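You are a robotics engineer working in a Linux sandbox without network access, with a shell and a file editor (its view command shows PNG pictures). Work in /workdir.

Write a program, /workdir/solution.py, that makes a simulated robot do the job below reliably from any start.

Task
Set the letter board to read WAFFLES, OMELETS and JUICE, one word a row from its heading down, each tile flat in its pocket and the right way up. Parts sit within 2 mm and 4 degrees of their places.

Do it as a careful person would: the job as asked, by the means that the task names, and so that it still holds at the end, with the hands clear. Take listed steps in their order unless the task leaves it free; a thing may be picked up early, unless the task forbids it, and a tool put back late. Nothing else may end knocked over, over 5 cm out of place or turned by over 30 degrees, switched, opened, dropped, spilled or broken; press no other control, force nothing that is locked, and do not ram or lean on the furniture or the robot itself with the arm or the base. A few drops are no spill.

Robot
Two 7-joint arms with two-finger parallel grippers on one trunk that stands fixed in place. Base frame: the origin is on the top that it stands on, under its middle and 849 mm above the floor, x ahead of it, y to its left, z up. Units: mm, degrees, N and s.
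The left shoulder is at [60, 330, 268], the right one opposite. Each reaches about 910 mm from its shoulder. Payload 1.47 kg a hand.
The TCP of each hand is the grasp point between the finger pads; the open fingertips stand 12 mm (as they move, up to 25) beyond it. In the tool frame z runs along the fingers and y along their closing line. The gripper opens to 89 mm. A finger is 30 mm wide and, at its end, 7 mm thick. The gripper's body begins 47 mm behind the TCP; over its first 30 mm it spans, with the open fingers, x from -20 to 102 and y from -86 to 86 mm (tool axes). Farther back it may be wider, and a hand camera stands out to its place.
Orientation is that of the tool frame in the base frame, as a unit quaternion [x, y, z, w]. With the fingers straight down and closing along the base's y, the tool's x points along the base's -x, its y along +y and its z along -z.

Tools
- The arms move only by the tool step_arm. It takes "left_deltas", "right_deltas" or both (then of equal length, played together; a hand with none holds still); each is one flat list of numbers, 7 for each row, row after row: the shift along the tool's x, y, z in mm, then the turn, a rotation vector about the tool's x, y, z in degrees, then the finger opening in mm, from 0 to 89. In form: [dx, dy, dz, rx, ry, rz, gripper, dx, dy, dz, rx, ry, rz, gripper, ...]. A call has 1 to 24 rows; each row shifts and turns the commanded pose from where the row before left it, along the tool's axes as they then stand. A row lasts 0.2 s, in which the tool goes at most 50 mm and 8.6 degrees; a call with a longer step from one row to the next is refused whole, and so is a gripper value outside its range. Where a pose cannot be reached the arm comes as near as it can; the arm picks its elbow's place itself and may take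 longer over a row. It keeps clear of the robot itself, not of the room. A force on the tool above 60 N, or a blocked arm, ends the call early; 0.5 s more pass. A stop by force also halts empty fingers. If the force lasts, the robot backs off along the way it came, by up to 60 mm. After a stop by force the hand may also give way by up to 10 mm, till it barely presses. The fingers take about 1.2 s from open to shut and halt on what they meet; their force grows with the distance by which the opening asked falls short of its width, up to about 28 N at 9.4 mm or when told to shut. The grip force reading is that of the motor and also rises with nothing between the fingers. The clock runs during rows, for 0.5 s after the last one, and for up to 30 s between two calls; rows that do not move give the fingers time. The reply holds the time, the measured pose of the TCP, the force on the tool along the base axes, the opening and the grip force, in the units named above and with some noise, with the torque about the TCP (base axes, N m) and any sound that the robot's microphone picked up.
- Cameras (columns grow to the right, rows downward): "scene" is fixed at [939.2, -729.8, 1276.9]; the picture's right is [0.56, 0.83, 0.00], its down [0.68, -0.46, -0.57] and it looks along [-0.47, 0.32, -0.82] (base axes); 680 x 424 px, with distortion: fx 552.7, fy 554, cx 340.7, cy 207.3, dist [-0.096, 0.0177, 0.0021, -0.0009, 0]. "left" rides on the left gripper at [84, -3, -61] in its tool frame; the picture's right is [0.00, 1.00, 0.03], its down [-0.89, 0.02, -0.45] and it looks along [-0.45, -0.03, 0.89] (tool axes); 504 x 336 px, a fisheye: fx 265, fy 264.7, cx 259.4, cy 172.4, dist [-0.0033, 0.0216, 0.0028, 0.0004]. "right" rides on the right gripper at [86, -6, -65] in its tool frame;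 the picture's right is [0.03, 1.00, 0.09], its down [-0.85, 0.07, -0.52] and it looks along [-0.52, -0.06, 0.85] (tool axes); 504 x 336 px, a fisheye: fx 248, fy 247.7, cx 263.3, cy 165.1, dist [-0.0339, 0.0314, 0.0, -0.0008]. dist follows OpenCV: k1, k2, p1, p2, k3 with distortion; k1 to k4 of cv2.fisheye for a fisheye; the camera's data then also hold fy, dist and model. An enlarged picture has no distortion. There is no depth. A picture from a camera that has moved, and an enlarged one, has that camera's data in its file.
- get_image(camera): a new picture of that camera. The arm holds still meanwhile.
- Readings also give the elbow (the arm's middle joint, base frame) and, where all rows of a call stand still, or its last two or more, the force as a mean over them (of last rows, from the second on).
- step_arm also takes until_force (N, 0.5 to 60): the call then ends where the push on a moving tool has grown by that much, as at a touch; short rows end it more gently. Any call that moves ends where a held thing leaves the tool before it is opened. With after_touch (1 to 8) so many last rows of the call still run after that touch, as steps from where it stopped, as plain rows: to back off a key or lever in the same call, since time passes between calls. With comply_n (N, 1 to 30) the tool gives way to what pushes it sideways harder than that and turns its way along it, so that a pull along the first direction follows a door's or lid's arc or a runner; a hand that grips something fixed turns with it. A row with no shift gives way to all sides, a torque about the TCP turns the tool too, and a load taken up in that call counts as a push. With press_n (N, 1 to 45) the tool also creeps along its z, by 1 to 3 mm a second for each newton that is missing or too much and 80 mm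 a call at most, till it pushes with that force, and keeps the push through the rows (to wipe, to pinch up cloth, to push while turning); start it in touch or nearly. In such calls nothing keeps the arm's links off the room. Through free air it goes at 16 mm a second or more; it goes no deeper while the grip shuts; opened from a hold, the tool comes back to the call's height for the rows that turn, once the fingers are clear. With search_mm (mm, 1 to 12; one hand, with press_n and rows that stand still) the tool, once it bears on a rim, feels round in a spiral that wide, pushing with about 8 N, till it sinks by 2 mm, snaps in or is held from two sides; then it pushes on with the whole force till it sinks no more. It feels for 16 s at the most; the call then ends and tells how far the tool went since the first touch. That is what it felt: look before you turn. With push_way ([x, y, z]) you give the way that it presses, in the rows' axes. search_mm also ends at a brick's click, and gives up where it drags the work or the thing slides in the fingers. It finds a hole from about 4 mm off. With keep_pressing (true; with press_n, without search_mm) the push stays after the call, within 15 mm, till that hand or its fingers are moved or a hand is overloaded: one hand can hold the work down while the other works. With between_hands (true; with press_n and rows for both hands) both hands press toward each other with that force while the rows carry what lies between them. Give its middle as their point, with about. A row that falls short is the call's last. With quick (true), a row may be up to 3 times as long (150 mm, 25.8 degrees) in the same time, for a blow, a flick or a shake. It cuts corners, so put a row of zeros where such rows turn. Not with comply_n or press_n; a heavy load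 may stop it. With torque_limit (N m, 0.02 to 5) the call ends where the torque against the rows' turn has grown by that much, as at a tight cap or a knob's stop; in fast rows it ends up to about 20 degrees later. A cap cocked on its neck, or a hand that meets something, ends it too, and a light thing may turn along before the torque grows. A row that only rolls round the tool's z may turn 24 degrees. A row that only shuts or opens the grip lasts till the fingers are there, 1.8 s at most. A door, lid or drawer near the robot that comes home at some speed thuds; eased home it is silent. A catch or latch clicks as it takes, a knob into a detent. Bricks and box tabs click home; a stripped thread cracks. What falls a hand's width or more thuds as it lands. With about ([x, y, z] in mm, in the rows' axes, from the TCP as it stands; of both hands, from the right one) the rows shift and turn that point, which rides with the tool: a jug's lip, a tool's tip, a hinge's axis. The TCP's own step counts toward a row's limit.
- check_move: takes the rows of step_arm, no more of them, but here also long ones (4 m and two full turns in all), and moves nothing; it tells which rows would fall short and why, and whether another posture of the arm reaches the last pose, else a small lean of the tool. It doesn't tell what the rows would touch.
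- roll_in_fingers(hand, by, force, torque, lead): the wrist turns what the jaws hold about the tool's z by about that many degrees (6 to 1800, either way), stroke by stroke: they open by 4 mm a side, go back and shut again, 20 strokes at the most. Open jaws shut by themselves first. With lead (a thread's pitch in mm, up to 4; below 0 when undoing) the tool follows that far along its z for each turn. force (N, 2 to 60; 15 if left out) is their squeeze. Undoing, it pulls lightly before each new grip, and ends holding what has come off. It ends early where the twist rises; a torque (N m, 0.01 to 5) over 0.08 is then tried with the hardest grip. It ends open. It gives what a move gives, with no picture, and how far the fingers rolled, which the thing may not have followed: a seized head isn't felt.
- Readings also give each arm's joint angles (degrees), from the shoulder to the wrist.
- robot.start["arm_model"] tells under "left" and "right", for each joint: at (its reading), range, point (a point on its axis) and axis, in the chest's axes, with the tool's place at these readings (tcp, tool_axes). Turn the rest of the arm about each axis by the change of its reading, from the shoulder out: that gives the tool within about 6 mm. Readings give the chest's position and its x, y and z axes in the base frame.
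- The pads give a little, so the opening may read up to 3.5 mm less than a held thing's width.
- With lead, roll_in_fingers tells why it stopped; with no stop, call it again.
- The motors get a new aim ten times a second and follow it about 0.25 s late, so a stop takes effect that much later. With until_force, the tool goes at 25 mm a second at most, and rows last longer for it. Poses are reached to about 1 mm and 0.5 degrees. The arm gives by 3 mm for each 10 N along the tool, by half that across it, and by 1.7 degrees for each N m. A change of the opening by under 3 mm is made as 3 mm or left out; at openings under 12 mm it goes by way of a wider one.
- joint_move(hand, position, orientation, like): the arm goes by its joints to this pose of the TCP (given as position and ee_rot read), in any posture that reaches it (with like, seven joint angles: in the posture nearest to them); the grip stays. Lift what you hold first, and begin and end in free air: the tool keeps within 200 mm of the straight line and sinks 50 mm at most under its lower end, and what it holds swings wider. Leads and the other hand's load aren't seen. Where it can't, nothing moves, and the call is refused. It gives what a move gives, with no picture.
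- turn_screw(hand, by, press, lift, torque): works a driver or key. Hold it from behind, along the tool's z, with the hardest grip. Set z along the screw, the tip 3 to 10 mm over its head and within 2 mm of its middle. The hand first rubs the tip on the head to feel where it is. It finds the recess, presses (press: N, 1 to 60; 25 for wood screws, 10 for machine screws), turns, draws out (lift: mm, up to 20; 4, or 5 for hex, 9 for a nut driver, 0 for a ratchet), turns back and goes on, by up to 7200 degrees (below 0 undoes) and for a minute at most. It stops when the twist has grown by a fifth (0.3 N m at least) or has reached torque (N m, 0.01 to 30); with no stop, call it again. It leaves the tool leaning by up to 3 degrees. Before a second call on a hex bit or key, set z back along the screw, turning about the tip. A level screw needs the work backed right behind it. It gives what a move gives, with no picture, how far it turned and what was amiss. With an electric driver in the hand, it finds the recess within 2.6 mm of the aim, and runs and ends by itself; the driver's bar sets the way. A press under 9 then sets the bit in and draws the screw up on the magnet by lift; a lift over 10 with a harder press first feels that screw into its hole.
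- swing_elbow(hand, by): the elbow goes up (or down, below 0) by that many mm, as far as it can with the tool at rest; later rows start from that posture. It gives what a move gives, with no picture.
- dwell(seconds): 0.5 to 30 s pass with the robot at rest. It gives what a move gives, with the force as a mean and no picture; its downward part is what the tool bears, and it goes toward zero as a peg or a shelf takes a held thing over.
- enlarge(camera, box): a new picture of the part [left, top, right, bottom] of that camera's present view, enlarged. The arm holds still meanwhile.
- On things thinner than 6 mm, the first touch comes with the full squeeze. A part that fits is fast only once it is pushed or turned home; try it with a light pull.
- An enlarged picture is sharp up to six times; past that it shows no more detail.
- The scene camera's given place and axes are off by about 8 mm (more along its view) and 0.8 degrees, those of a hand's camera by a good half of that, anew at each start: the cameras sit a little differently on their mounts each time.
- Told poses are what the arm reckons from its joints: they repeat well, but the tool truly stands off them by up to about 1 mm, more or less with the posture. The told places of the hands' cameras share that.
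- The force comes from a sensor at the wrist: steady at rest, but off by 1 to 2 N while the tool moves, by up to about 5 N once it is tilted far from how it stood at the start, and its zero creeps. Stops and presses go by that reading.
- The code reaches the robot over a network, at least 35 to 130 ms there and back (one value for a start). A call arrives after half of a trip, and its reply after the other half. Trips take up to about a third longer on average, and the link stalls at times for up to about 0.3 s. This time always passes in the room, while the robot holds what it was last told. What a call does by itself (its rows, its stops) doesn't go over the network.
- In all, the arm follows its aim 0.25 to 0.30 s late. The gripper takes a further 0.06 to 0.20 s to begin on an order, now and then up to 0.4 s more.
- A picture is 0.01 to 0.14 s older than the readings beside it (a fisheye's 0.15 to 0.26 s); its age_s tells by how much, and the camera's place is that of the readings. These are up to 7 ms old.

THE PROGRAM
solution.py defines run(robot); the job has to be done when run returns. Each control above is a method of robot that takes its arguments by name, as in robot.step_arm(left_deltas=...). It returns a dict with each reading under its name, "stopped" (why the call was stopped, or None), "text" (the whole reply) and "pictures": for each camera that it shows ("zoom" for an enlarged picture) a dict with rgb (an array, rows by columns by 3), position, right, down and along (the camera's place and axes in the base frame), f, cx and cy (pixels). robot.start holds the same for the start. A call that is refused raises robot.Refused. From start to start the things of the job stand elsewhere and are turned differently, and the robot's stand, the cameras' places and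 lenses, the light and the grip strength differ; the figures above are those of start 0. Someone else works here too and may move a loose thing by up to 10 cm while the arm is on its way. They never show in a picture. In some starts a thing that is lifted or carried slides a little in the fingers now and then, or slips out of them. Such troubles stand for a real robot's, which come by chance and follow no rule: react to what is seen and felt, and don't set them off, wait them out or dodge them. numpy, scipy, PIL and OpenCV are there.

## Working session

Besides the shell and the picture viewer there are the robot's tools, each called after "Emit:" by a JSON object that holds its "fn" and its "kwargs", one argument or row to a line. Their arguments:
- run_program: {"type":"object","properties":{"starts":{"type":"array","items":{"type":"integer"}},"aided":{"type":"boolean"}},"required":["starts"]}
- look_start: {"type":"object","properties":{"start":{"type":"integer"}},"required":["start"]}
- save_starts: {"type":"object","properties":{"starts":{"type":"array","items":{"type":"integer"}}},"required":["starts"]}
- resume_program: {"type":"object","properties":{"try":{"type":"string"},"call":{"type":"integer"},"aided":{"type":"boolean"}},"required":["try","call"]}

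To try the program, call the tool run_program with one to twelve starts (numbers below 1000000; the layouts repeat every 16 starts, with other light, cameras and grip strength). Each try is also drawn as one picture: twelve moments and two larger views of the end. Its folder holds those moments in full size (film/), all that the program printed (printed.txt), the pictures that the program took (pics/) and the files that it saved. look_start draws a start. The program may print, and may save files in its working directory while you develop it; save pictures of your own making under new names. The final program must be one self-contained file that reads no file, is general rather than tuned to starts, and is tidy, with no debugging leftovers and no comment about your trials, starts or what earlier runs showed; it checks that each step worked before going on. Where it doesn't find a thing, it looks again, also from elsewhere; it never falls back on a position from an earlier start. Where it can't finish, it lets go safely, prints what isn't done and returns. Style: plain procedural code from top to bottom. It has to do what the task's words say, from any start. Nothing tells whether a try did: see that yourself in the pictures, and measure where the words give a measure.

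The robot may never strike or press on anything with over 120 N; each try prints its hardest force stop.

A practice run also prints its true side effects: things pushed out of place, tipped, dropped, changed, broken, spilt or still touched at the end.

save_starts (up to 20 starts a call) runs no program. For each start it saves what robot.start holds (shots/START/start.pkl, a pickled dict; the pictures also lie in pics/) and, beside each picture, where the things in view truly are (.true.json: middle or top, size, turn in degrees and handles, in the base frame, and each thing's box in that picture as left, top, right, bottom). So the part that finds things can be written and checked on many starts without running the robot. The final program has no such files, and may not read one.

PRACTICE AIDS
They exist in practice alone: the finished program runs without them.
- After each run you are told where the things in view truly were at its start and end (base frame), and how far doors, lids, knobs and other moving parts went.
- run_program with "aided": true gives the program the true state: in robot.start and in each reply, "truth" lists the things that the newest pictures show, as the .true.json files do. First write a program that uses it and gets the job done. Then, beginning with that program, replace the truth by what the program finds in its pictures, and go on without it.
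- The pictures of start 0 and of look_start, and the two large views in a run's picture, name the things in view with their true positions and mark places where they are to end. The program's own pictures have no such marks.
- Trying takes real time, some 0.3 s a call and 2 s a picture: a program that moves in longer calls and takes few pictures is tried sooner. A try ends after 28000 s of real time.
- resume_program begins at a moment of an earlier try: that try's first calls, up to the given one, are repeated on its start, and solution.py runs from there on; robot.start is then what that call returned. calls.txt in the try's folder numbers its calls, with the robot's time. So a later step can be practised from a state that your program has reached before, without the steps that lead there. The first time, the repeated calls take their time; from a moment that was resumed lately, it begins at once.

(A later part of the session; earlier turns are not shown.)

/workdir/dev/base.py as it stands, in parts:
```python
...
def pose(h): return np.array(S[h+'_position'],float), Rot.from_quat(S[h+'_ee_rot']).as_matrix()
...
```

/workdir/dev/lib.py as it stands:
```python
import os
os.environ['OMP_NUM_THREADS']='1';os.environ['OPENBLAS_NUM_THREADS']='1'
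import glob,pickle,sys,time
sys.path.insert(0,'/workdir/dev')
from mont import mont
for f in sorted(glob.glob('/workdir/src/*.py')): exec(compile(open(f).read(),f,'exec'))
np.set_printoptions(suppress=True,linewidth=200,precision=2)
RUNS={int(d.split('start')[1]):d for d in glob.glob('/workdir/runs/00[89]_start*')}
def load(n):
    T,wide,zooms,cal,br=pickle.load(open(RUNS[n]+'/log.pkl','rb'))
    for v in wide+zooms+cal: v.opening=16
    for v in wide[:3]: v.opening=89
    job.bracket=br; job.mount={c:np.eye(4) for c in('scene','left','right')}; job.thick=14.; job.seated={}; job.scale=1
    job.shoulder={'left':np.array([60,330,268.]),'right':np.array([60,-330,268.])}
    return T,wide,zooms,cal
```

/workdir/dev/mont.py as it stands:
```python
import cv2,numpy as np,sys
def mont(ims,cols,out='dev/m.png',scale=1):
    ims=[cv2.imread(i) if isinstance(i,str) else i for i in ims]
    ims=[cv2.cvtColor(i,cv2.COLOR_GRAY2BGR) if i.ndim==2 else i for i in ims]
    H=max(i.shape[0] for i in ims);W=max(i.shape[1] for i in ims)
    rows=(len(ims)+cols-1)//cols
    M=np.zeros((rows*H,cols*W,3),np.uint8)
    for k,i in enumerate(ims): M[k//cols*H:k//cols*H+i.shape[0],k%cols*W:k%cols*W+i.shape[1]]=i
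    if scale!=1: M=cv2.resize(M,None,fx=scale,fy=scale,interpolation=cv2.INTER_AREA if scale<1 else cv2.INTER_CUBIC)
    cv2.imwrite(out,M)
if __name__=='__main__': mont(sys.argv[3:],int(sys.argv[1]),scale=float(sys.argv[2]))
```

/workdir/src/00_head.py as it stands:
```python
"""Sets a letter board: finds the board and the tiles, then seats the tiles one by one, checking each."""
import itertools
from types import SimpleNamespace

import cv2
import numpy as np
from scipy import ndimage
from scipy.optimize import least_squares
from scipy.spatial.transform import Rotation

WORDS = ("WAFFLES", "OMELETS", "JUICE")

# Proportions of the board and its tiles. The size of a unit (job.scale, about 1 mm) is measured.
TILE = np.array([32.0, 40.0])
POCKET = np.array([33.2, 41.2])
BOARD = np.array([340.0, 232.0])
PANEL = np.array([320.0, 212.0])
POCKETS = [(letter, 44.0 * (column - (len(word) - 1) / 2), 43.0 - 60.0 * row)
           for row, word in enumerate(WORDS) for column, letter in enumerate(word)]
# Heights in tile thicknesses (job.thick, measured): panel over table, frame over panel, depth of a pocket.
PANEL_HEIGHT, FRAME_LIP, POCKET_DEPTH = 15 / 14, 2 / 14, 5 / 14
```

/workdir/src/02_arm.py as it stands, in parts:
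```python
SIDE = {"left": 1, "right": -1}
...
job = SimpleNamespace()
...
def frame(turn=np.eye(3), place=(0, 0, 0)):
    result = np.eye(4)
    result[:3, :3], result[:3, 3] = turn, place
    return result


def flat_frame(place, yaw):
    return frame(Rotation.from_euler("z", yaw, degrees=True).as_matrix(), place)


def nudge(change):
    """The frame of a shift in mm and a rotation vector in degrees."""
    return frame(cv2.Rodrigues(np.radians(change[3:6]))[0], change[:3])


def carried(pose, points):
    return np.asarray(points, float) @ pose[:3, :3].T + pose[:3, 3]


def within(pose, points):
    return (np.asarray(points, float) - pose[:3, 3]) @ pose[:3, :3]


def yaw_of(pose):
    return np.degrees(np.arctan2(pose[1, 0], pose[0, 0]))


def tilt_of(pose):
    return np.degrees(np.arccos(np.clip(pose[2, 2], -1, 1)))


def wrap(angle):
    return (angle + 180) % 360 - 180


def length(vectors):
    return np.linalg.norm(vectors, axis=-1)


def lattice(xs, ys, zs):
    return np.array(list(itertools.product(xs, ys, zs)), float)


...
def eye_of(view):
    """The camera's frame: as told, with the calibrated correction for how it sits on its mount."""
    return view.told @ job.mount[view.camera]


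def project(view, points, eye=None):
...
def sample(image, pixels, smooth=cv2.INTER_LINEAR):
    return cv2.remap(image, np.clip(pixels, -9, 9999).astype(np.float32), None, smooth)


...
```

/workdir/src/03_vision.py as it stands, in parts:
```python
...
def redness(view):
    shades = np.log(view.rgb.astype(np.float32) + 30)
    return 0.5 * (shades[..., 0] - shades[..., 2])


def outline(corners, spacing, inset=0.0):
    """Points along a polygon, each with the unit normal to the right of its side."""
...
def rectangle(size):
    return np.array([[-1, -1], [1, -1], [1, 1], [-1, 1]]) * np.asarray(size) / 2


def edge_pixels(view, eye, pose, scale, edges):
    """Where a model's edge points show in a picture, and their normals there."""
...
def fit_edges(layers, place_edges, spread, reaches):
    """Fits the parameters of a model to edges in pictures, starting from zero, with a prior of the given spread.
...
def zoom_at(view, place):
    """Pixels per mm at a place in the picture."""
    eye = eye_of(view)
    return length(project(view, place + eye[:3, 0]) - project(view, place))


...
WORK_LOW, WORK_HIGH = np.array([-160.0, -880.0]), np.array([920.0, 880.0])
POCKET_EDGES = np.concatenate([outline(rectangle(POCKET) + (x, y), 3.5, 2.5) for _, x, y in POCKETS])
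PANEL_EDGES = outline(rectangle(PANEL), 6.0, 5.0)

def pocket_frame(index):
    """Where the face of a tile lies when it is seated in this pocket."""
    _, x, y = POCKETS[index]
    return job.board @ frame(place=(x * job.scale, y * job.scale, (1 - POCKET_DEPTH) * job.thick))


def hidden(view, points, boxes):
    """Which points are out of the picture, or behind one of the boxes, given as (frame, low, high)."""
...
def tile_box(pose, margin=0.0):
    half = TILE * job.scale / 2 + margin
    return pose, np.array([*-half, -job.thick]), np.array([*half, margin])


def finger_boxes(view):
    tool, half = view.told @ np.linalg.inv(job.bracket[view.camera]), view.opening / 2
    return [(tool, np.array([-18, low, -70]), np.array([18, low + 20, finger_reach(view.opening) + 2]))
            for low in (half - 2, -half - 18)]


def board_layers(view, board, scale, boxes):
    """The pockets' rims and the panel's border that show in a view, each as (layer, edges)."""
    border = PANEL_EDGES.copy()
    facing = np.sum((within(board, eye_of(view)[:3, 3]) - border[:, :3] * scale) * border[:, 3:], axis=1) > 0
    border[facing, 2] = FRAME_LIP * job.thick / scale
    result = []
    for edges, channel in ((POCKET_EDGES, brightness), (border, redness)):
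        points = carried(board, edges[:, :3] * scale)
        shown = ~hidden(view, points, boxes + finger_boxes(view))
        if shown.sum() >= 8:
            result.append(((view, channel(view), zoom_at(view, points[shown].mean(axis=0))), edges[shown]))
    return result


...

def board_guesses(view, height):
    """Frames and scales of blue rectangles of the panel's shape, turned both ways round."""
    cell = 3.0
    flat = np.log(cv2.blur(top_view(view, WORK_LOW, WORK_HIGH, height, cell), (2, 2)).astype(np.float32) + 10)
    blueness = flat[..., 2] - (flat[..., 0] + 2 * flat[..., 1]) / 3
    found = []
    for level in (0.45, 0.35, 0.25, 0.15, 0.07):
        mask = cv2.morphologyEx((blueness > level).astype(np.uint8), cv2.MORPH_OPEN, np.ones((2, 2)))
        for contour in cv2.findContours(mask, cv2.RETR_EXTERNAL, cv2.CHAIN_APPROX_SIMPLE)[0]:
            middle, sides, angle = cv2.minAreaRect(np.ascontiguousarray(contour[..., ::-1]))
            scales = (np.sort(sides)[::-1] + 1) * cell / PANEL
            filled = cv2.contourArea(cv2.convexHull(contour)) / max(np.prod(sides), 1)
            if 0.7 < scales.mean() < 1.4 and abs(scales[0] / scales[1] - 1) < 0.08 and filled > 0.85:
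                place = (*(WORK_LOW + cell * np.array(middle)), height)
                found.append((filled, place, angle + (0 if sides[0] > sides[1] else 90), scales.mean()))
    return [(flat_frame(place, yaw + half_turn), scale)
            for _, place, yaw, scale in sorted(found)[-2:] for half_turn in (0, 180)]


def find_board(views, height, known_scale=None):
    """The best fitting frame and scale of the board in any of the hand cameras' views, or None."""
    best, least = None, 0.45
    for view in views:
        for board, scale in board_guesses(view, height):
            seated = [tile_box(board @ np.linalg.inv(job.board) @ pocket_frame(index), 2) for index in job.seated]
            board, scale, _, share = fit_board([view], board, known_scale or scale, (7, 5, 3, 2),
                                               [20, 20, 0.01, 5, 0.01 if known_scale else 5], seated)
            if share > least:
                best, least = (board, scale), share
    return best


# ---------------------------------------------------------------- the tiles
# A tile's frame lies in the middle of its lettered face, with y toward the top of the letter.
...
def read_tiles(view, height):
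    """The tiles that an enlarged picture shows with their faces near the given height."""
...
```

View /workdir/dev/m.png

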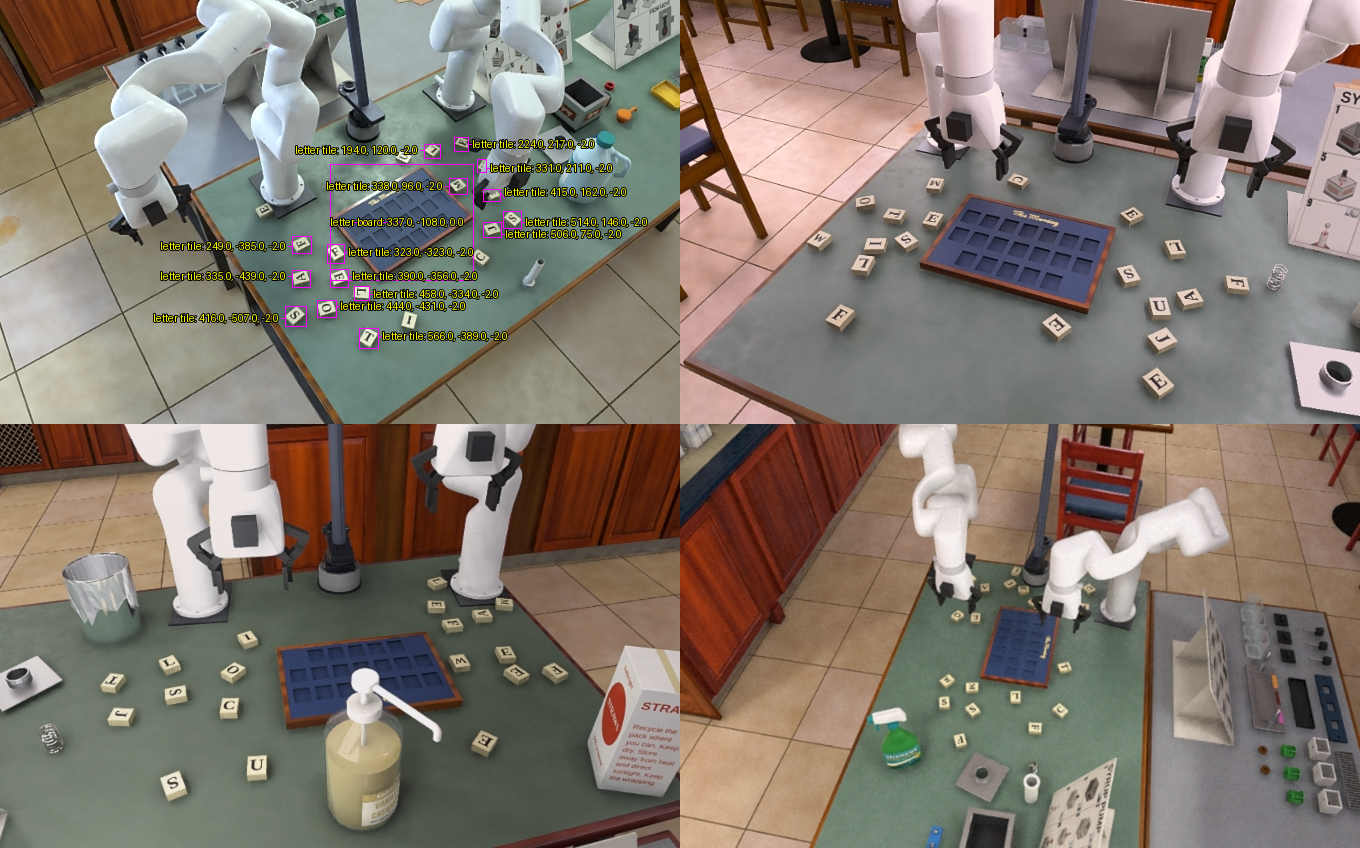

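```bash
cd /workdir && python - <<'EOF'
s=open('src/03_vision.py').read()
a=s.index('def board_layers'); b=s.index('def board_guesses')
s=s[:a]+'''def board_edges(view, board, scale, boxes):
    """The pockets' rims and the panel's border as far as they show in a view, each as (image, edges)."""
    border = PANEL_EDGES.copy()
    facing = np.sum((within(board, eye_of(view)[:3, 3]) - border[:, :3] * scale) * border[:, 3:], axis=1) > 0
    border[facing, 2] = FRAME_LIP * job.thick / scale
    rims = [edges for index, edges in enumerate(POCKET_EDGES) if index not in job.seated]
    boxes = [*boxes, *finger_boxes(view), *(tile_box(pocket_frame(index, board), 2) for index in job.seated)]
    parts = []
    for edges, channel in ((np.reshape(rims, (-1, 6)), brightness), (border, redness)):
        edges = edges[~hidden(view, carried(board, edges[:, :3] * scale), boxes)]
        if len(edges) >= 8:
            parts.append((channel(view), edges))
    return parts


def best_shift(view, board, scale, parts, span):
    """The shift of the board in its plane, within the span, that lays most of its edges on steps in the picture."""
    shifts = lattice(*[np.linspace(-span, span, int(1.4 * span) + 1)] * 2, [0])
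    score = np.zeros(len(shifts))
    for image, edges in parts:
        points = edges[:, :3] * scale + shifts[:, None]
        inner, outer = (sample(image, project(view, carried(board, points + side * edges[:, 3:]))) for side in (-2, 2))
        score += np.clip((outer - inner) * (inner > 0) * (outer > 0), -0.06, 0.06).sum(axis=1)
    return shifts[np.argmax(score)]


def fit_board(view, board, scale, span, spread, boxes=()):
    """Finds the board in one view, up to span mm from the given frame, and tells what share of its edges fit."""
    if span:
        board = board @ frame(place=best_shift(view, board, scale, board_edges(view, board, scale, boxes), span))
    for reaches in ((5, 4, 3, 2), (1.5, 0.8, 0.5)) if span else ((2.5, 1.5, 0.8, 0.5),):
        parts = board_edges(view, board, scale, boxes)
        if sum(len(edges) for _, edges in parts) < 30:
            return SimpleNamespace(pose=board, share=0.0)
        points = np.concatenate([edges[:, :3] for _, edges in parts])
        zoom = zoom_at(view, carried(board, points.mean(axis=0) * scale))

        def place_edges(values):
            return [edge_pixels(view, eye_of(view), board @ nudge(values), scale, edges) for _, edges in parts]

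        values, shares = fit_edges([(view, image, zoom) for image, _ in parts], place_edges, spread, reaches)
        board = board @ nudge(values)
    return SimpleNamespace(pose=board, share=np.average(shares, weights=[len(edges) for _, edges in parts]),
                           view=view, points=points, pixels=project(view, carried(board, points * scale)))


'''+s[b:]
a=s.index('def find_board'); b=s.index('# ---------------------------------------------------------------- the tiles')
s=s[:a]+'''def find_board(views, height):
    """The best fitting frame and scale of the board in any of the hand cameras' views, or None."""
    best, most = None, 0
    for view in views:
        for board, scale in board_guesses(view, height):
            fit = fit_board(view, board, scale, 30, [20, 20, 20, 0.7, 0.7, 5])
            if fit.share > 0.5 and fit.share ** 2 * len(fit.points) > most:
                eye, place = eye_of(view)[:3, 3], fit.pose[:3, 3]
                ratio = (eye[2] - height) / (eye[2] - place[2])
                best = flat_frame(eye + ratio * (place - eye), yaw_of(fit.pose)), ratio * scale
                most = fit.share ** 2 * len(fit.points)
    return best


def solve_mount(hand, fits, felt_height=None):
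    """Finds how the hand's camera sits on its mount, with the board's frame and scale, from fits in several views."""
    def unpack(values):
        return nudge(values[:6]), flat_frame(values[6:9], values[9]), values[10]

    def misses(values):
        mount, board, scale = unpack(values)
        seen = [project(fit.view, carried(board, fit.points[::7] * scale), fit.view.told @ mount) - fit.pixels[::7]
                for fit in fits]
        level = (values[8] - 10) / 10 if felt_height is None else (values[8] - felt_height) / 0.1
        return np.concatenate([np.concatenate(seen).ravel() / 4, values[:6] / [6, 6, 6, 0.6, 0.6, 0.6], [level]])

    start = [0, 0, 0, 0, 0, 0, *job.board[:3, 3], yaw_of(job.board), job.scale]
    job.mount[hand], job.board, job.scale = unpack(least_squares(misses, start, loss="soft_l1", x_scale="jac").x)


'''+s[b:]
s=s.replace('''POCKET_EDGES = np.concatenate([outline(rectangle(POCKET) + (x, y), 3.5, 2.5) for _, x, y in POCKETS])''','''POCKET_EDGES = [outline(rectangle(POCKET) + (x, y), 3.5, 2.5) for _, x, y in POCKETS]''')
s=s.replace('''def pocket_frame(index):''','''def pocket_frame(index, board):''').replace('return job.board @ frame(place=(x * job.scale','return board @ frame(place=(x * job.scale')
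s=s.replace('''    return 0.5 * (shades[..., 0] - shades[..., 2])''','''    return 2 + 0.5 * (shades[..., 0] - shades[..., 2])''')
open('src/03_vision.py','w').write(s)
s=open('src/00_head.py').read().replace('43.0 - 60.0','44.0 - 60.0'); open('src/00_head.py','w').write(s)
EOF
cat > dev/t1.py <<'EOF'
from lib import *
for n in (sorted(RUNS) if len(sys.argv)<2 else map(int,sys.argv[1:])):
    T,wide,zooms,cal=load(n); t0=time.time()
    r=find_board([v for v in wide if v.camera!='scene'],10)
    if r is None: print(n,'NO BOARD'); continue
    job.board,job.scale=r; b=T[0]
    job.thick=T[1]['size'][2]; zt=b['foot_top_z'][1]-2
    msg=f"{n} coarse {job.board[:2,3]-b['centre'][:2]} {wrap(yaw_of(job.board)-b['yaw']):.1f} {job.scale*340-b['size'][0]:.1f} {time.time()-t0:.1f}s"
    for hand in SIDE:
        V=[v for v in cal if v.camera==hand]
        if not V: continue
        fits=[];sh=[]; t0=time.time()
        for v in V:
            f=fit_board(v,job.board,job.scale,24,[10,10,15,1,1,3]); sh.append(f.share)
            if f.share>.5: fits.append(f); solve_mount(hand,fits)
        z0=job.board[2,3]-zt
        solve_mount(hand,fits,zt)
        res=[np.sqrt(np.mean((project(f.view,carried(job.board,f.points*job.scale))-f.pixels)**2)) for f in fits]
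        msg+=f"\n   {hand} {job.board[:2,3]-b['centre'][:2]} z{z0:.1f} {wrap(yaw_of(job.board)-b['yaw']):.1f} {job.scale*340-b['size'][0]:.1f} sh{np.array(sh)} {job.mount[hand][:3,3]} res{np.array(res)} {time.time()-t0:.1f}s"
    t0=time.time(); tiles=[]
    for v in zooms:
        for t in read_tiles(v,job.board[2,3]-1):
            o=[u for u in tiles if length(u[0].pose[:2,3]-t.pose[:2,3])<20]
            if o: o[0].append(t)
            else: tiles.append([t])
    best=[max(u,key=lambda t:t.match) for u in tiles]
    msg+=f"\n   {len(tiles)} {sorted(t.letter for t in best)==sorted(''.join(WORDS))} minviews {min(map(len,tiles))} minmatch {min(t.match for t in best):.3f} {time.time()-t0:.1f}s conflicts {[''.join(t.letter for t in u) for u in tiles if len(set(t.letter for t in u))>1]}"
    E=[]
    for L,t in zip(''.join(WORDS),T[1:]):
        u=min(best,key=lambda u:length(u.pose[:2,3]-t['centre'][:2])); E.append((length(u.pose[:2,3]-t['centre'][:2]),abs(wrap(yaw_of(u.pose)-t['yaw'])),tilt_of(u.pose)))
        if E[-1][1]>5: msg+=f' flip {u.letter}'
    print(msg,np.max(E,0),flush=True)
    pickle.dump((job.board,job.scale,job.mount,best),open(f'/workdir/dev/state{n}.pkl','wb'))
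EOF
cd dev; (python t1.py 0 1 2 4 5 6 7 9 > o1.txt 2>&1 &  python t1.py 10 12 13 14 15 19 24 27 > o2.txt 2>&1; wait); cat o1.txt o2.txt
```

```text
0 coarse [2.71 8.36] -0.2 -8.3 11.7s
   left [-0.2   0.07] z-1.8 -0.3 0.6 sh[0.93 0.98 0.87 0.82 0.88 0.97] [ 3.17 -1.9  -8.22] res[0.28 0.22 0.35 0.14 0.32 0.3 ] 1.1s
   right [-0.13  0.22] z1.0 -0.3 -0.2 sh[0.82 0.87 0.86 0.76 0.72 0.85] [0.89 2.65 1.02] res[0.2  0.08 0.19 0.2  0.27 0.08] 1.1s
   18 False minviews 2 minmatch 0.977 24.4s conflicts ['IIIIIJII', 'TITTII'] [2.19 0.5  0.61]
1 coarse [3.82 6.24] 0.5 -4.5 13.6s
   left [0.36 0.01] z0.5 0.4 -1.1 sh[0.9  0.95 0.84 0.8  0.91 0.96] [-5.28 -3.07 -2.12] res[0.14 0.22 0.21 0.25 0.28 0.13] 1.0s
   right [0.13 0.44] z0.4 0.5 -0.4 sh[0.92 0.94 0.79 0.88 0.93 0.98] [ 5.39 -4.49 -3.83] res[0.18 0.18 0.61 0.33 0.22 0.3 ] 1.0s
   19 True minviews 4 minmatch 0.986 13.9s conflicts [] [2.91 0.74 0.78]
Traceback (most recent call last):
  File "/workdir/dev/t1.py", line 17, in <module>
    solve_mount(hand,fits,zt)
    ~~~~~~~~~~~^^^^^^^^^^^^^^
  File "/workdir/src/03_vision.py", line 227, in solve_mount
    job.mount[hand], job.board, job.scale = unpack(least_squares(misses, start, loss="soft_l1", x_scale="jac").x)
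                                                   ~~~~~~~~~~~~~^^^^^^^^^^^^^^^^^^^^^^^^^^^^^^^^^^^^^^^^^^^^^^
  File "/workdir/src/03_vision.py", line 224, in misses
    return np.concatenate([np.concatenate(seen).ravel() / 4, values[:6] / [6, 6, 6, 0.6, 0.6, 0.6], [level]])
                           ~~~~~~~~~~~~~~^^^^^^
ValueError: need at least one array to concatenate
10 coarse [  1.21 -26.55] 0.5 -8.9 10.5s
   left [  8.69 -37.44] z-0.7 0.4 -0.2 sh[0.86 0.93 0.8  0.86 0.69 0.81] [-0.15  0.55  0.05] res[0.13 0.09 0.23 0.2  0.24 0.09] 1.2s
   21 False minviews 1 minmatch 0.929 34.2s conflicts [] [9.47 0.57 1.  ]
12 coarse [1.6  1.16] -0.3 -2.2 10.9s
   left [0.15 0.18] z0.8 -0.2 -0.1 sh[0.86 0.9  0.84 0.87 0.88 0.94] [2.14 2.73 1.36] res[0.13 0.23 0.09 0.13 0.24 0.13] 1.0s
   right [ 0.09 -0.01] z3.0 -0.3 -0.0 sh[0.97 0.91 0.93 0.88 0.88 0.95] [0.97 3.14 4.63] res[0.16 0.31 0.19 0.33 0.19 0.13] 1.0s
   19 True minviews 2 minmatch 0.925 24.1s conflicts ['TITTTTTTT'] [2.78 0.64 1.55]
13 coarse [-3.63 -5.43] -0.4 1.2 8.6s
   left [-0.88 -0.73] z2.1 0.1 -0.4 sh[0.93 0.89 0.81 0.79 0.94 0.92] [-4.82  1.35  3.18] res[0.33 0.5  0.41 0.35 0.52 0.37] 1.1s
   right [-0.58 -0.5 ] z1.4 0.1 0.1 sh[0.83 0.83 0.7  0.81 0.77 0.8 ] [3.32 4.04 5.04] res[0.24 0.23 0.32 0.38 0.37 0.34] 1.1s
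   19 True minviews 1 minmatch 0.884 25.8s conflicts ['ITTTTTT'] [3.52 0.7  1.44]
14 coarse [5.71 2.57] 0.8 -1.2 10.3s
   left [-0.24  0.4 ] z-1.9 0.6 0.5 sh[0.94 0.87 0.85 0.89 0.88 0.96] [ 6.1   1.82 -1.77] res[0.11 0.15 0.14 0.23 0.18 0.17] 1.1s
   right [ 0.42 -0.5 ] z-3.8 0.3 -0.1 sh[0.95 0.92 0.89 0.84 0.91 0.89] [ 6.12  1.56 -4.48] res[0.17 0.3  0.2  0.45 0.32 0.31] 1.1s
   19 True minviews 3 minmatch 0.960 26.2s conflicts [] [4.1  0.68 0.82]
15 coarse [-5.3  -1.95] -0.1 -1.6 11.7s
   left [-0.14  0.41] z1.8 0.2 0.1 sh[0.91 0.91 0.83 0.91 0.81 0.86] [-1.05 -0.94  1.73] res[0.26 0.34 0.13 0.35 0.46 0.12] 0.9s
   right [-0.51  0.26] z-1.3 0.1 -1.1 sh[0.95 0.94 0.89 0.87 0.78 0.88] [-0.51 -3.32 -2.8 ] res[0.13 0.39 0.48 0.64 0.13 0.41] 0.8s
   19 True minviews 3 minmatch 0.971 18.5s conflicts ['EEEEEEEEEFEEE'] [4.13 0.43 1.3 ]
19 coarse [ 4.57 -1.67] -0.2 3.0 15.4s
   left [0.45 0.  ] z0.4 0.1 0.0 sh[0.92 0.94 0.86 0.74 0.9  0.93] [ 2.59 -3.45  0.43] res[0.24 0.12 0.25 0.23 0.19 0.3 ] 1.0s
   right [-0.06 -0.37] z-1.0 -0.0 -0.2 sh[0.93 0.9  0.87 0.88 0.9  0.93] [ 2.   -1.88 -1.43] res[0.09 0.24 0.33 0.33 0.45 0.18] 1.0s
   19 True minviews 7 minmatch 0.987 18.6s conflicts ['TTTTTTTTI'] [3.38 0.62 0.99]
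24 coarse [8.79 1.58] 0.5 -2.4 11.4s
   left [0.07 0.7 ] z-5.7 0.5 0.9 sh[0.89 0.85 0.81 0.81 0.91 0.9 ] [-1.78 -2.25 -8.72] res[0.38 0.52 0.35 0.37 0.39 0.21] 0.9s
   right [-0.01  0.24] z-0.7 0.5 0.8 sh[0.87 0.79 0.71 0.79 0.86 0.81] [-3.65 -1.27 -1.35] res[0.07 0.17 0.27 0.25 0.15 0.25] 1.0s
   19 True minviews 1 minmatch 0.891 23.5s conflicts ['TTITTTTTT'] [3.2  0.66 1.58]
27 coarse [-2.16  4.11] 0.3 -7.3 10.3s
   left [-0.34  0.36] z-2.4 0.2 -0.8 sh[0.93 0.91 0.9  0.82 0.84 0.92] [ 0.26 -2.54 -7.59] res[0.24 0.19 0.45 0.23 0.24 0.26] 1.1s
   right [0.11 0.49] z1.9 0.4 -0.9 sh[0.92 0.88 0.78 0.79 0.85 0.87] [ 6.04 -1.84  0.03] res[0.1  0.21 0.2  0.29 0.33 0.14] 1.0s
   19 True minviews 2 minmatch 0.962 26.3s conflicts ['TTTTTITTTTT'] [3.76 0.8  1.64]
```

```bash
cd /workdir && cat runs/009_start10/printed.txt; head -30 runs/009_start10/calls.txt | cut -c1-150; cat runs/009_start2/printed.txt; ls runs/009_start2/film; python dev/mont.py 2 1 runs/009_start10/pics/000_scene.png runs/009_start10/pics/006_scene.png runs/009_start2/pics/000_scene.png runs/009_start2/pics/00[1-9]_scene.png
```

```text
[-36.4, -13.1, 1.2, 100.7, 0.2, 92.3, -0.2] [-31.9, -12.9, -2.7, 100.5, -0.5, 92.6, 0.5]
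137.5535728931427
1 1.0 s step_arm
2 1.9 s step_arm
3 4.5 s joint_move
4 7.8 s joint_move
5 7.8 s get_image
6 9.4 s step_arm
7 9.5 s get_image
8 9.5 s enlarge
9 9.6 s enlarge
10 9.6 s enlarge
11 9.7 s enlarge
12 9.7 s enlarge
13 9.8 s enlarge
14 12.6 s step_arm
15 12.6 s get_image
16 12.7 s enlarge
17 12.7 s enlarge
18 12.8 s enlarge
19 12.8 s enlarge
20 12.9 s enlarge
21 12.9 s enlarge
22 15.5 s step_arm
23 15.6 s get_image
24 15.6 s enlarge
25 15.7 s enlarge
26 15.7 s enlarge
27 15.8 s enlarge
28 15.8 s enlarge
29 15.9 s enlarge
30 18.3 s step_arm
[-34.5, -12.9, -0.4, 100.4, 0.0, 92.6, 0.0] [-33.1, -12.9, -1.6, 100.6, -0.4, 92.6, 0.5]
166.468647480011
00_0s.png
01_6s.png
02_14s.png
03_20s.png
04_34s.png
05_40s.png
06_52s.png
07_58s.png
08_70s.png
09_76s.png
10_87s.png
11_87s.png
```

View /workdir/dev/m.png

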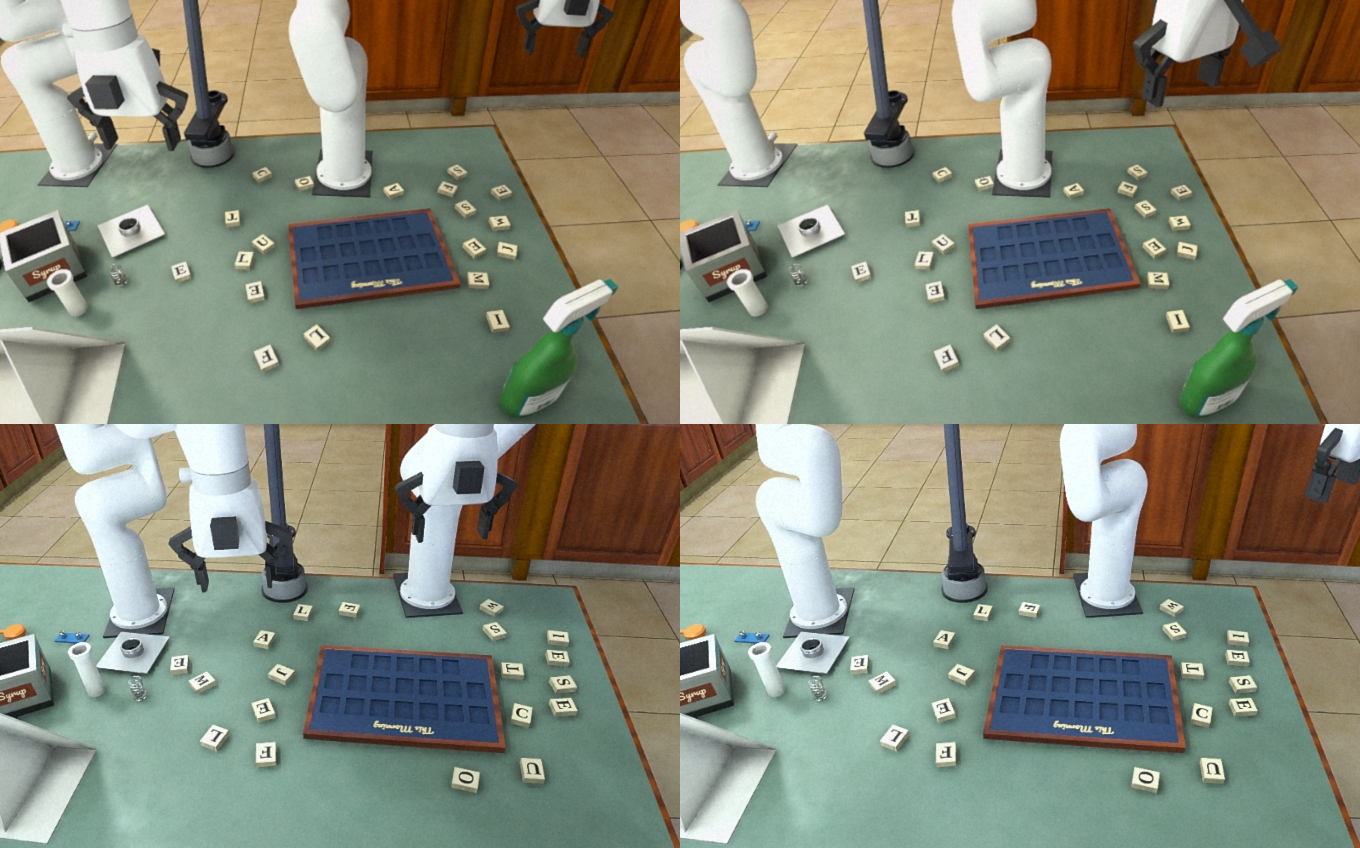

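```bash
cd /workdir/dev && cat > t2.py <<'EOF'
from lib import *
ims=[]
for n in (10,2):
    T,wide,zooms,cal=load(n); b=T[0]; s=b['size'][0]/340
    B=flat_frame((*b['centre'][:2],b['foot_top_z'][1]-2),b['yaw']); print(b)
    r=find_board([v for v in wide if v.camera!='scene'],10); print(r)
    for v in cal[:6]:
        im=v.rgb[...,::-1].copy()
        for p in project(v,carried(B,np.concatenate(POCKET_EDGES+[PANEL_EDGES])[:,:3]*s)): cv2.circle(im,tuple(np.clip(p,-99,999).astype(int)),1,(0,255,255),-1)
        ims.append(im)
mont(ims,4,'m.png',0.7)
EOF
python t2.py
```

```text
{'name': 'letter board', 'centre': [315.0, 397.0, 5.0], 'size': [297.0, 203.0, 15.0], 'yaw': -78.0, 'tilt': 0, 'foot_top_z': [-2.0, 12.0]}
(array([[  0.22,   0.98,   0.  , 316.21],
       [ -0.98,   0.22,  -0.  , 370.45],
       [ -0.  ,   0.  ,   1.  ,  10.  ],
       [  0.  ,   0.  ,   0.  ,   1.  ]]), np.float64(0.8472772204314123))
{'name': 'letter board', 'centre': [379.0, 217.0, 3.0], 'size': [342.0, 233.0, 16.0], 'yaw': -101.0, 'tilt': 0, 'foot_top_z': [-5.0, 11.0]}
(array([[ -0.2 ,   0.98,   0.  , 381.54],
       [ -0.98,  -0.2 ,  -0.  , 213.43],
       [ -0.  ,   0.  ,   1.  ,  10.  ],
       [  0.  ,   0.  ,   0.  ,   1.  ]]), np.float64(1.014939673058949))
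```

View /workdir/dev/m.png

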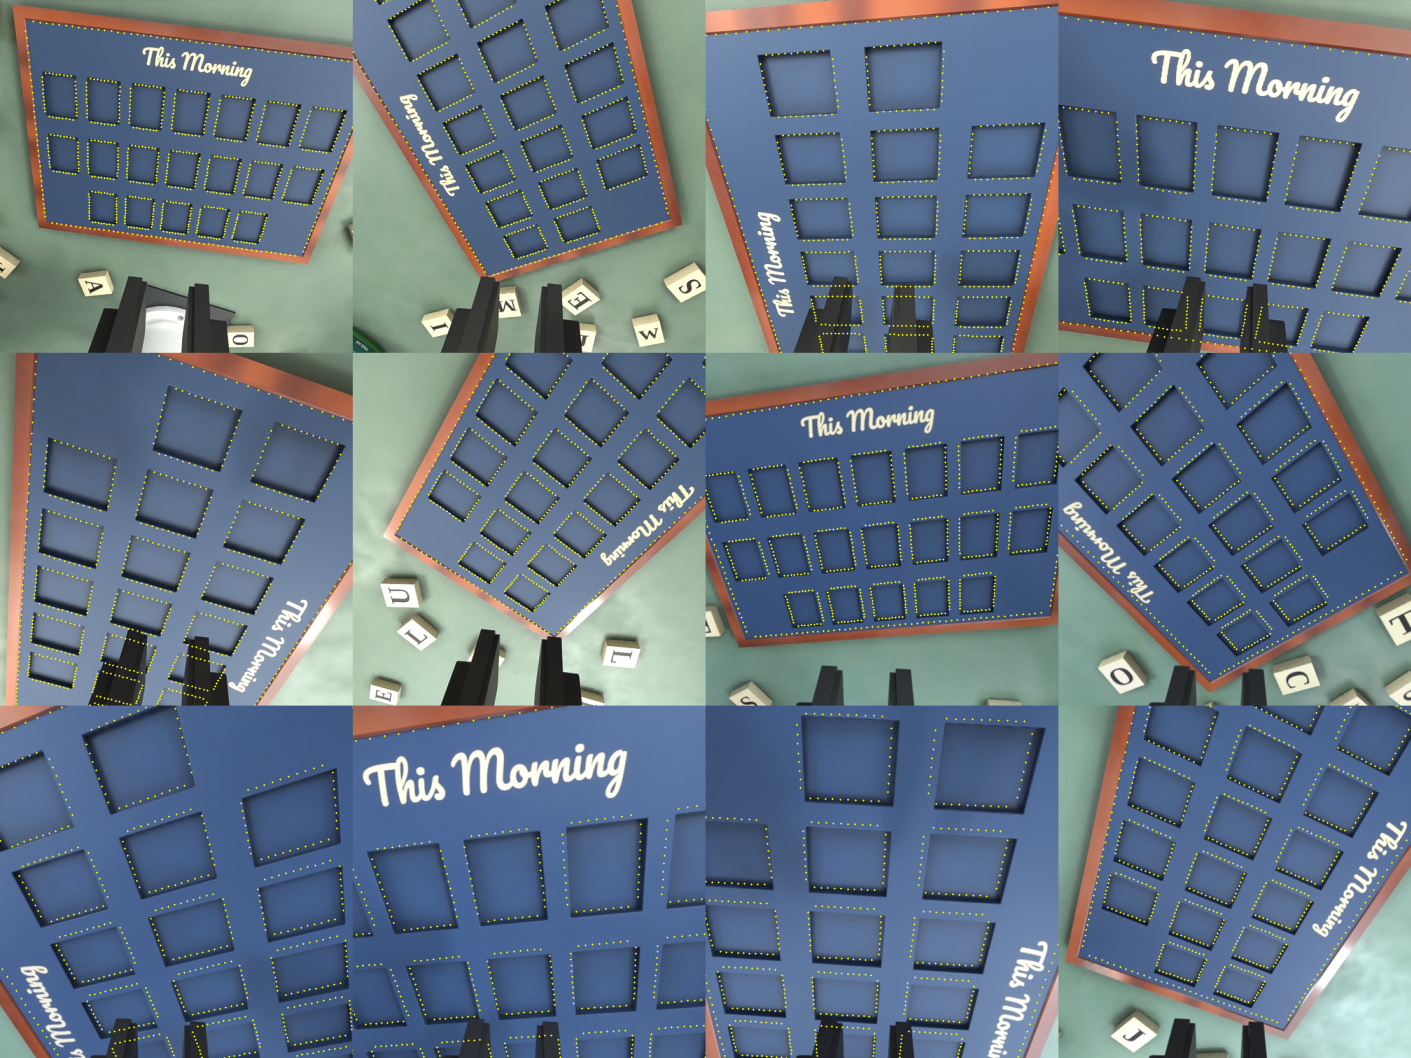

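```bash
cd /workdir/dev && cat > t2.py <<'EOF'
from lib import *
ims=[]
for n in (10,2):
    T,wide,zooms,cal=load(n); b=T[0]; s=b['size'][0]/340
    B=flat_frame((*b['centre'][:2],b['foot_top_z'][1]-2),b['yaw'])
    for k,v in enumerate(wide):
        if v.camera=='scene': continue
        for board,scale in board_guesses(v,10):
            fit = fit_board(v, board, scale, 30, [20, 20, 20, 0.7, 0.7, 5])
            if fit.share>.4: print(n,k,v.camera,board[:2,3]-B[:2,3],fit.pose[:3,3]-B[:3,3],round(fit.share,2),len(fit.points),round(zoom_at(v,B[:3,3]),2),round(wrap(yaw_of(fit.pose)-b['yaw'])))
    for v in cal:
        f=fit_board(v,B,s,24,[10,10,15,1,1,3]); print(v.camera,f.share,f.pose[:3,3]-B[:3,3])
        im=v.rgb[...,::-1].copy()
        for p in project(v,carried(B,np.concatenate(POCKET_EDGES+[PANEL_EDGES])[:,:3]*s)): cv2.circle(im,tuple(np.clip(p,-99,999).astype(int)),1,(0,255,255),-1)
        if v.camera=='right': ims.append(im)
mont(ims,3,'m.png',0.7)
EOF
python t2.py
```

```text
10 1 right [6.01 4.07] [-25.39  -3.23  -3.97] 0.48 798 0.41 -180
10 1 right [6.01 4.07] [ 2.35  4.55 -6.15] 0.62 856 0.41 0
10 1 right [6.07 3.64] [-25.32  -7.04   0.3 ] 0.47 798 0.41 -180
10 1 right [6.07 3.64] [ 2.09  0.8  -2.03] 0.6 856 0.41 0
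10 2 left [-2.72  3.52] [-42.31   4.26  13.33] 0.46 755 0.36 180
10 2 left [-2.72  3.52] [-17.01  10.74  14.43] 0.55 740 0.36 0
10 2 left [-0.78  2.84] [-5.77 -0.68  1.75] 0.55 739 0.36 0
10 4 left [2.62 7.45] [-1.45  4.64  4.06] 0.4 829 0.49 0
10 4 left [3.13 7.24] [-2.3   0.78 -1.1 ] 0.4 829 0.49 0
10 6 left [7.09 6.27] [25.76  7.   -0.14] 0.41 856 0.57 -180
10 6 left [7.09 6.27] [ 1.66  1.92 -0.53] 0.53 835 0.57 0
10 6 left [7.25 6.52] [27.55  6.73  3.33] 0.41 856 0.57 -180
10 6 left [7.25 6.52] [3.77 1.69 3.15] 0.51 835 0.57 0
10 9 left [9.68 2.65] [ 5.34 -1.41  1.1 ] 0.43 812 0.43 0
10 10 right [  6.6  -29.45] [-23.56 -45.64   5.22] 0.52 856 0.18 -179
10 10 right [  6.6  -29.45] [  2.15 -44.23   6.62] 0.65 856 0.18 1
10 14 right [11.53  0.98] [ 5.97 -3.53  1.1 ] 0.5 856 0.27 0
10 14 right [11.05  1.51] [ 4.07  0.39 -3.27] 0.49 856 0.27 0
left 0.9774078478002378 [ 1.05  0.08 -0.53]
left 0.9765625 [-0.09 -0.72 -0.49]
left 0.8968105065666041 [ 1.   -0.23 -0.54]
left 0.9215686274509803 [ 0.96  0.4  -0.31]
left 0.8190127970749543 [-0.4   0.46 -0.65]
left 0.9471153846153846 [ 0.28  0.61 -0.36]
2 1 right [ 8.   14.76] [32.41  4.98 -0.12] 0.54 823 0.4 179
2 1 right [ 8.   14.76] [ 3.69 11.66 -0.86] 0.81 801 0.4 -1
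2 1 right [ 7.59 14.6 ] [33.29  7.1  -2.72] 0.55 823 0.4 179
2 1 right [ 7.59 14.6 ] [ 4.35 13.8  -3.42] 0.82 800 0.4 -1
2 2 left [7.28 0.24] [ 31.98 -10.28  -4.2 ] 0.52 856 0.66 179
2 2 left [7.28 0.24] [ 3.79 -4.37 -4.41] 0.81 856 0.66 -1
2 2 left [6.84 0.69] [30.65 -9.55  0.25] 0.52 856 0.66 179
2 2 left [6.84 0.69] [ 2.76 -3.71  0.05] 0.81 856 0.66 -1
2 4 left [2.61 2.55] [-1.11 -1.82  1.59] 0.43 856 0.37 -1
2 4 left [2.73 2.15] [-0.69 -6.97 -2.75] 0.43 856 0.37 -1
2 6 left [4.35 5.73] [25.62 -6.33 -2.66] 0.44 856 0.55 179
2 6 left [4.35 5.73] [-2.48 -0.65 -3.  ] 0.55 856 0.55 -1
2 6 left [4.33 5.72] [26.7  -5.13  0.47] 0.44 856 0.55 179
2 6 left [4.33 5.72] [-1.17  0.52  0.13] 0.54 856 0.55 -1
2 9 left [7.51 6.88] [30.07 -2.49  0.46] 0.5 856 0.57 179
2 9 left [7.51 6.88] [2.19 3.35 0.2 ] 0.66 856 0.57 -1
2 9 left [7.51 7.4 ] [29.93 -0.97 -2.6 ] 0.5 856 0.57 179
2 9 left [7.51 7.4 ] [ 1.82  4.91 -2.84] 0.66 856 0.57 -1
2 10 right [16.57 18.72] [38.17 -8.01 13.58] 0.4 856 0.21 179
2 10 right [16.57 18.72] [14.4  12.66  6.7 ] 0.52 856 0.21 -1
2 10 right [16.44 20.72] [10.98 -1.01 12.87] 0.51 856 0.21 -1
2 12 right [11.26 20.4 ] [30.34 21.01 -5.33] 0.43 856 0.23 179
2 12 right [11.26 20.4 ] [ 6.29 13.96  3.53] 0.57 856 0.23 -1
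2 12 right [11.27 19.05] [32.46 11.86  0.84] 0.43 856 0.23 179
2 12 right [11.27 19.05] [8.83 4.73 9.78] 0.56 856 0.23 -1
2 13 right [-0.6  19.72] [17.61 18.34 -7.  ] 0.44 856 0.27 179
2 13 right [-0.6  19.72] [-7.63 19.41 -2.34] 0.57 856 0.27 -1
2 13 right [-0.59 19.29] [19.83 13.47 -2.2 ] 0.45 856 0.27 179
2 13 right [-0.59 19.29] [-5.19 14.68  2.25] 0.56 856 0.27 -1
2 14 right [ 0.63 10.96] [24.42 -0.74  4.86] 0.45 856 0.42 179
2 14 right [ 0.63 10.96] [-3.81  5.6   4.03] 0.59 856 0.42 -1
2 14 right [ 0.53 11.24] [23.36  1.9  -0.16] 0.45 856 0.42 179
2 14 right [ 0.53 11.24] [-5.23  8.36 -1.11] 0.59 856 0.42 -1
left 0.9602564102564103 [0.16 0.23 4.69]
left 0.9154228855721394 [2.17 0.18 4.92]
left 0.9079601990049752 [1.4  0.81 4.49]
left 0.8481848184818482 [-0.41 -0.44  4.48]
left 0.91 [ 0.86 -1.73  4.51]
left 0.9108910891089109 [ 1.04 -1.59  4.28]
right 0.4632258064516129 [ 5.11 15.12 13.44]
right 0.3792 [ 4.08 10.12 13.3 ]
right 0.09514925373134328 [ 16.2  -21.91   4.39]
right 0.11409395973154363 [-1.86 17.13  2.84]
right 0.05545927209705372 [ 7.62 16.77  3.62]
right 0.3530259365994236 [ -8.66 -29.92  13.52]
```

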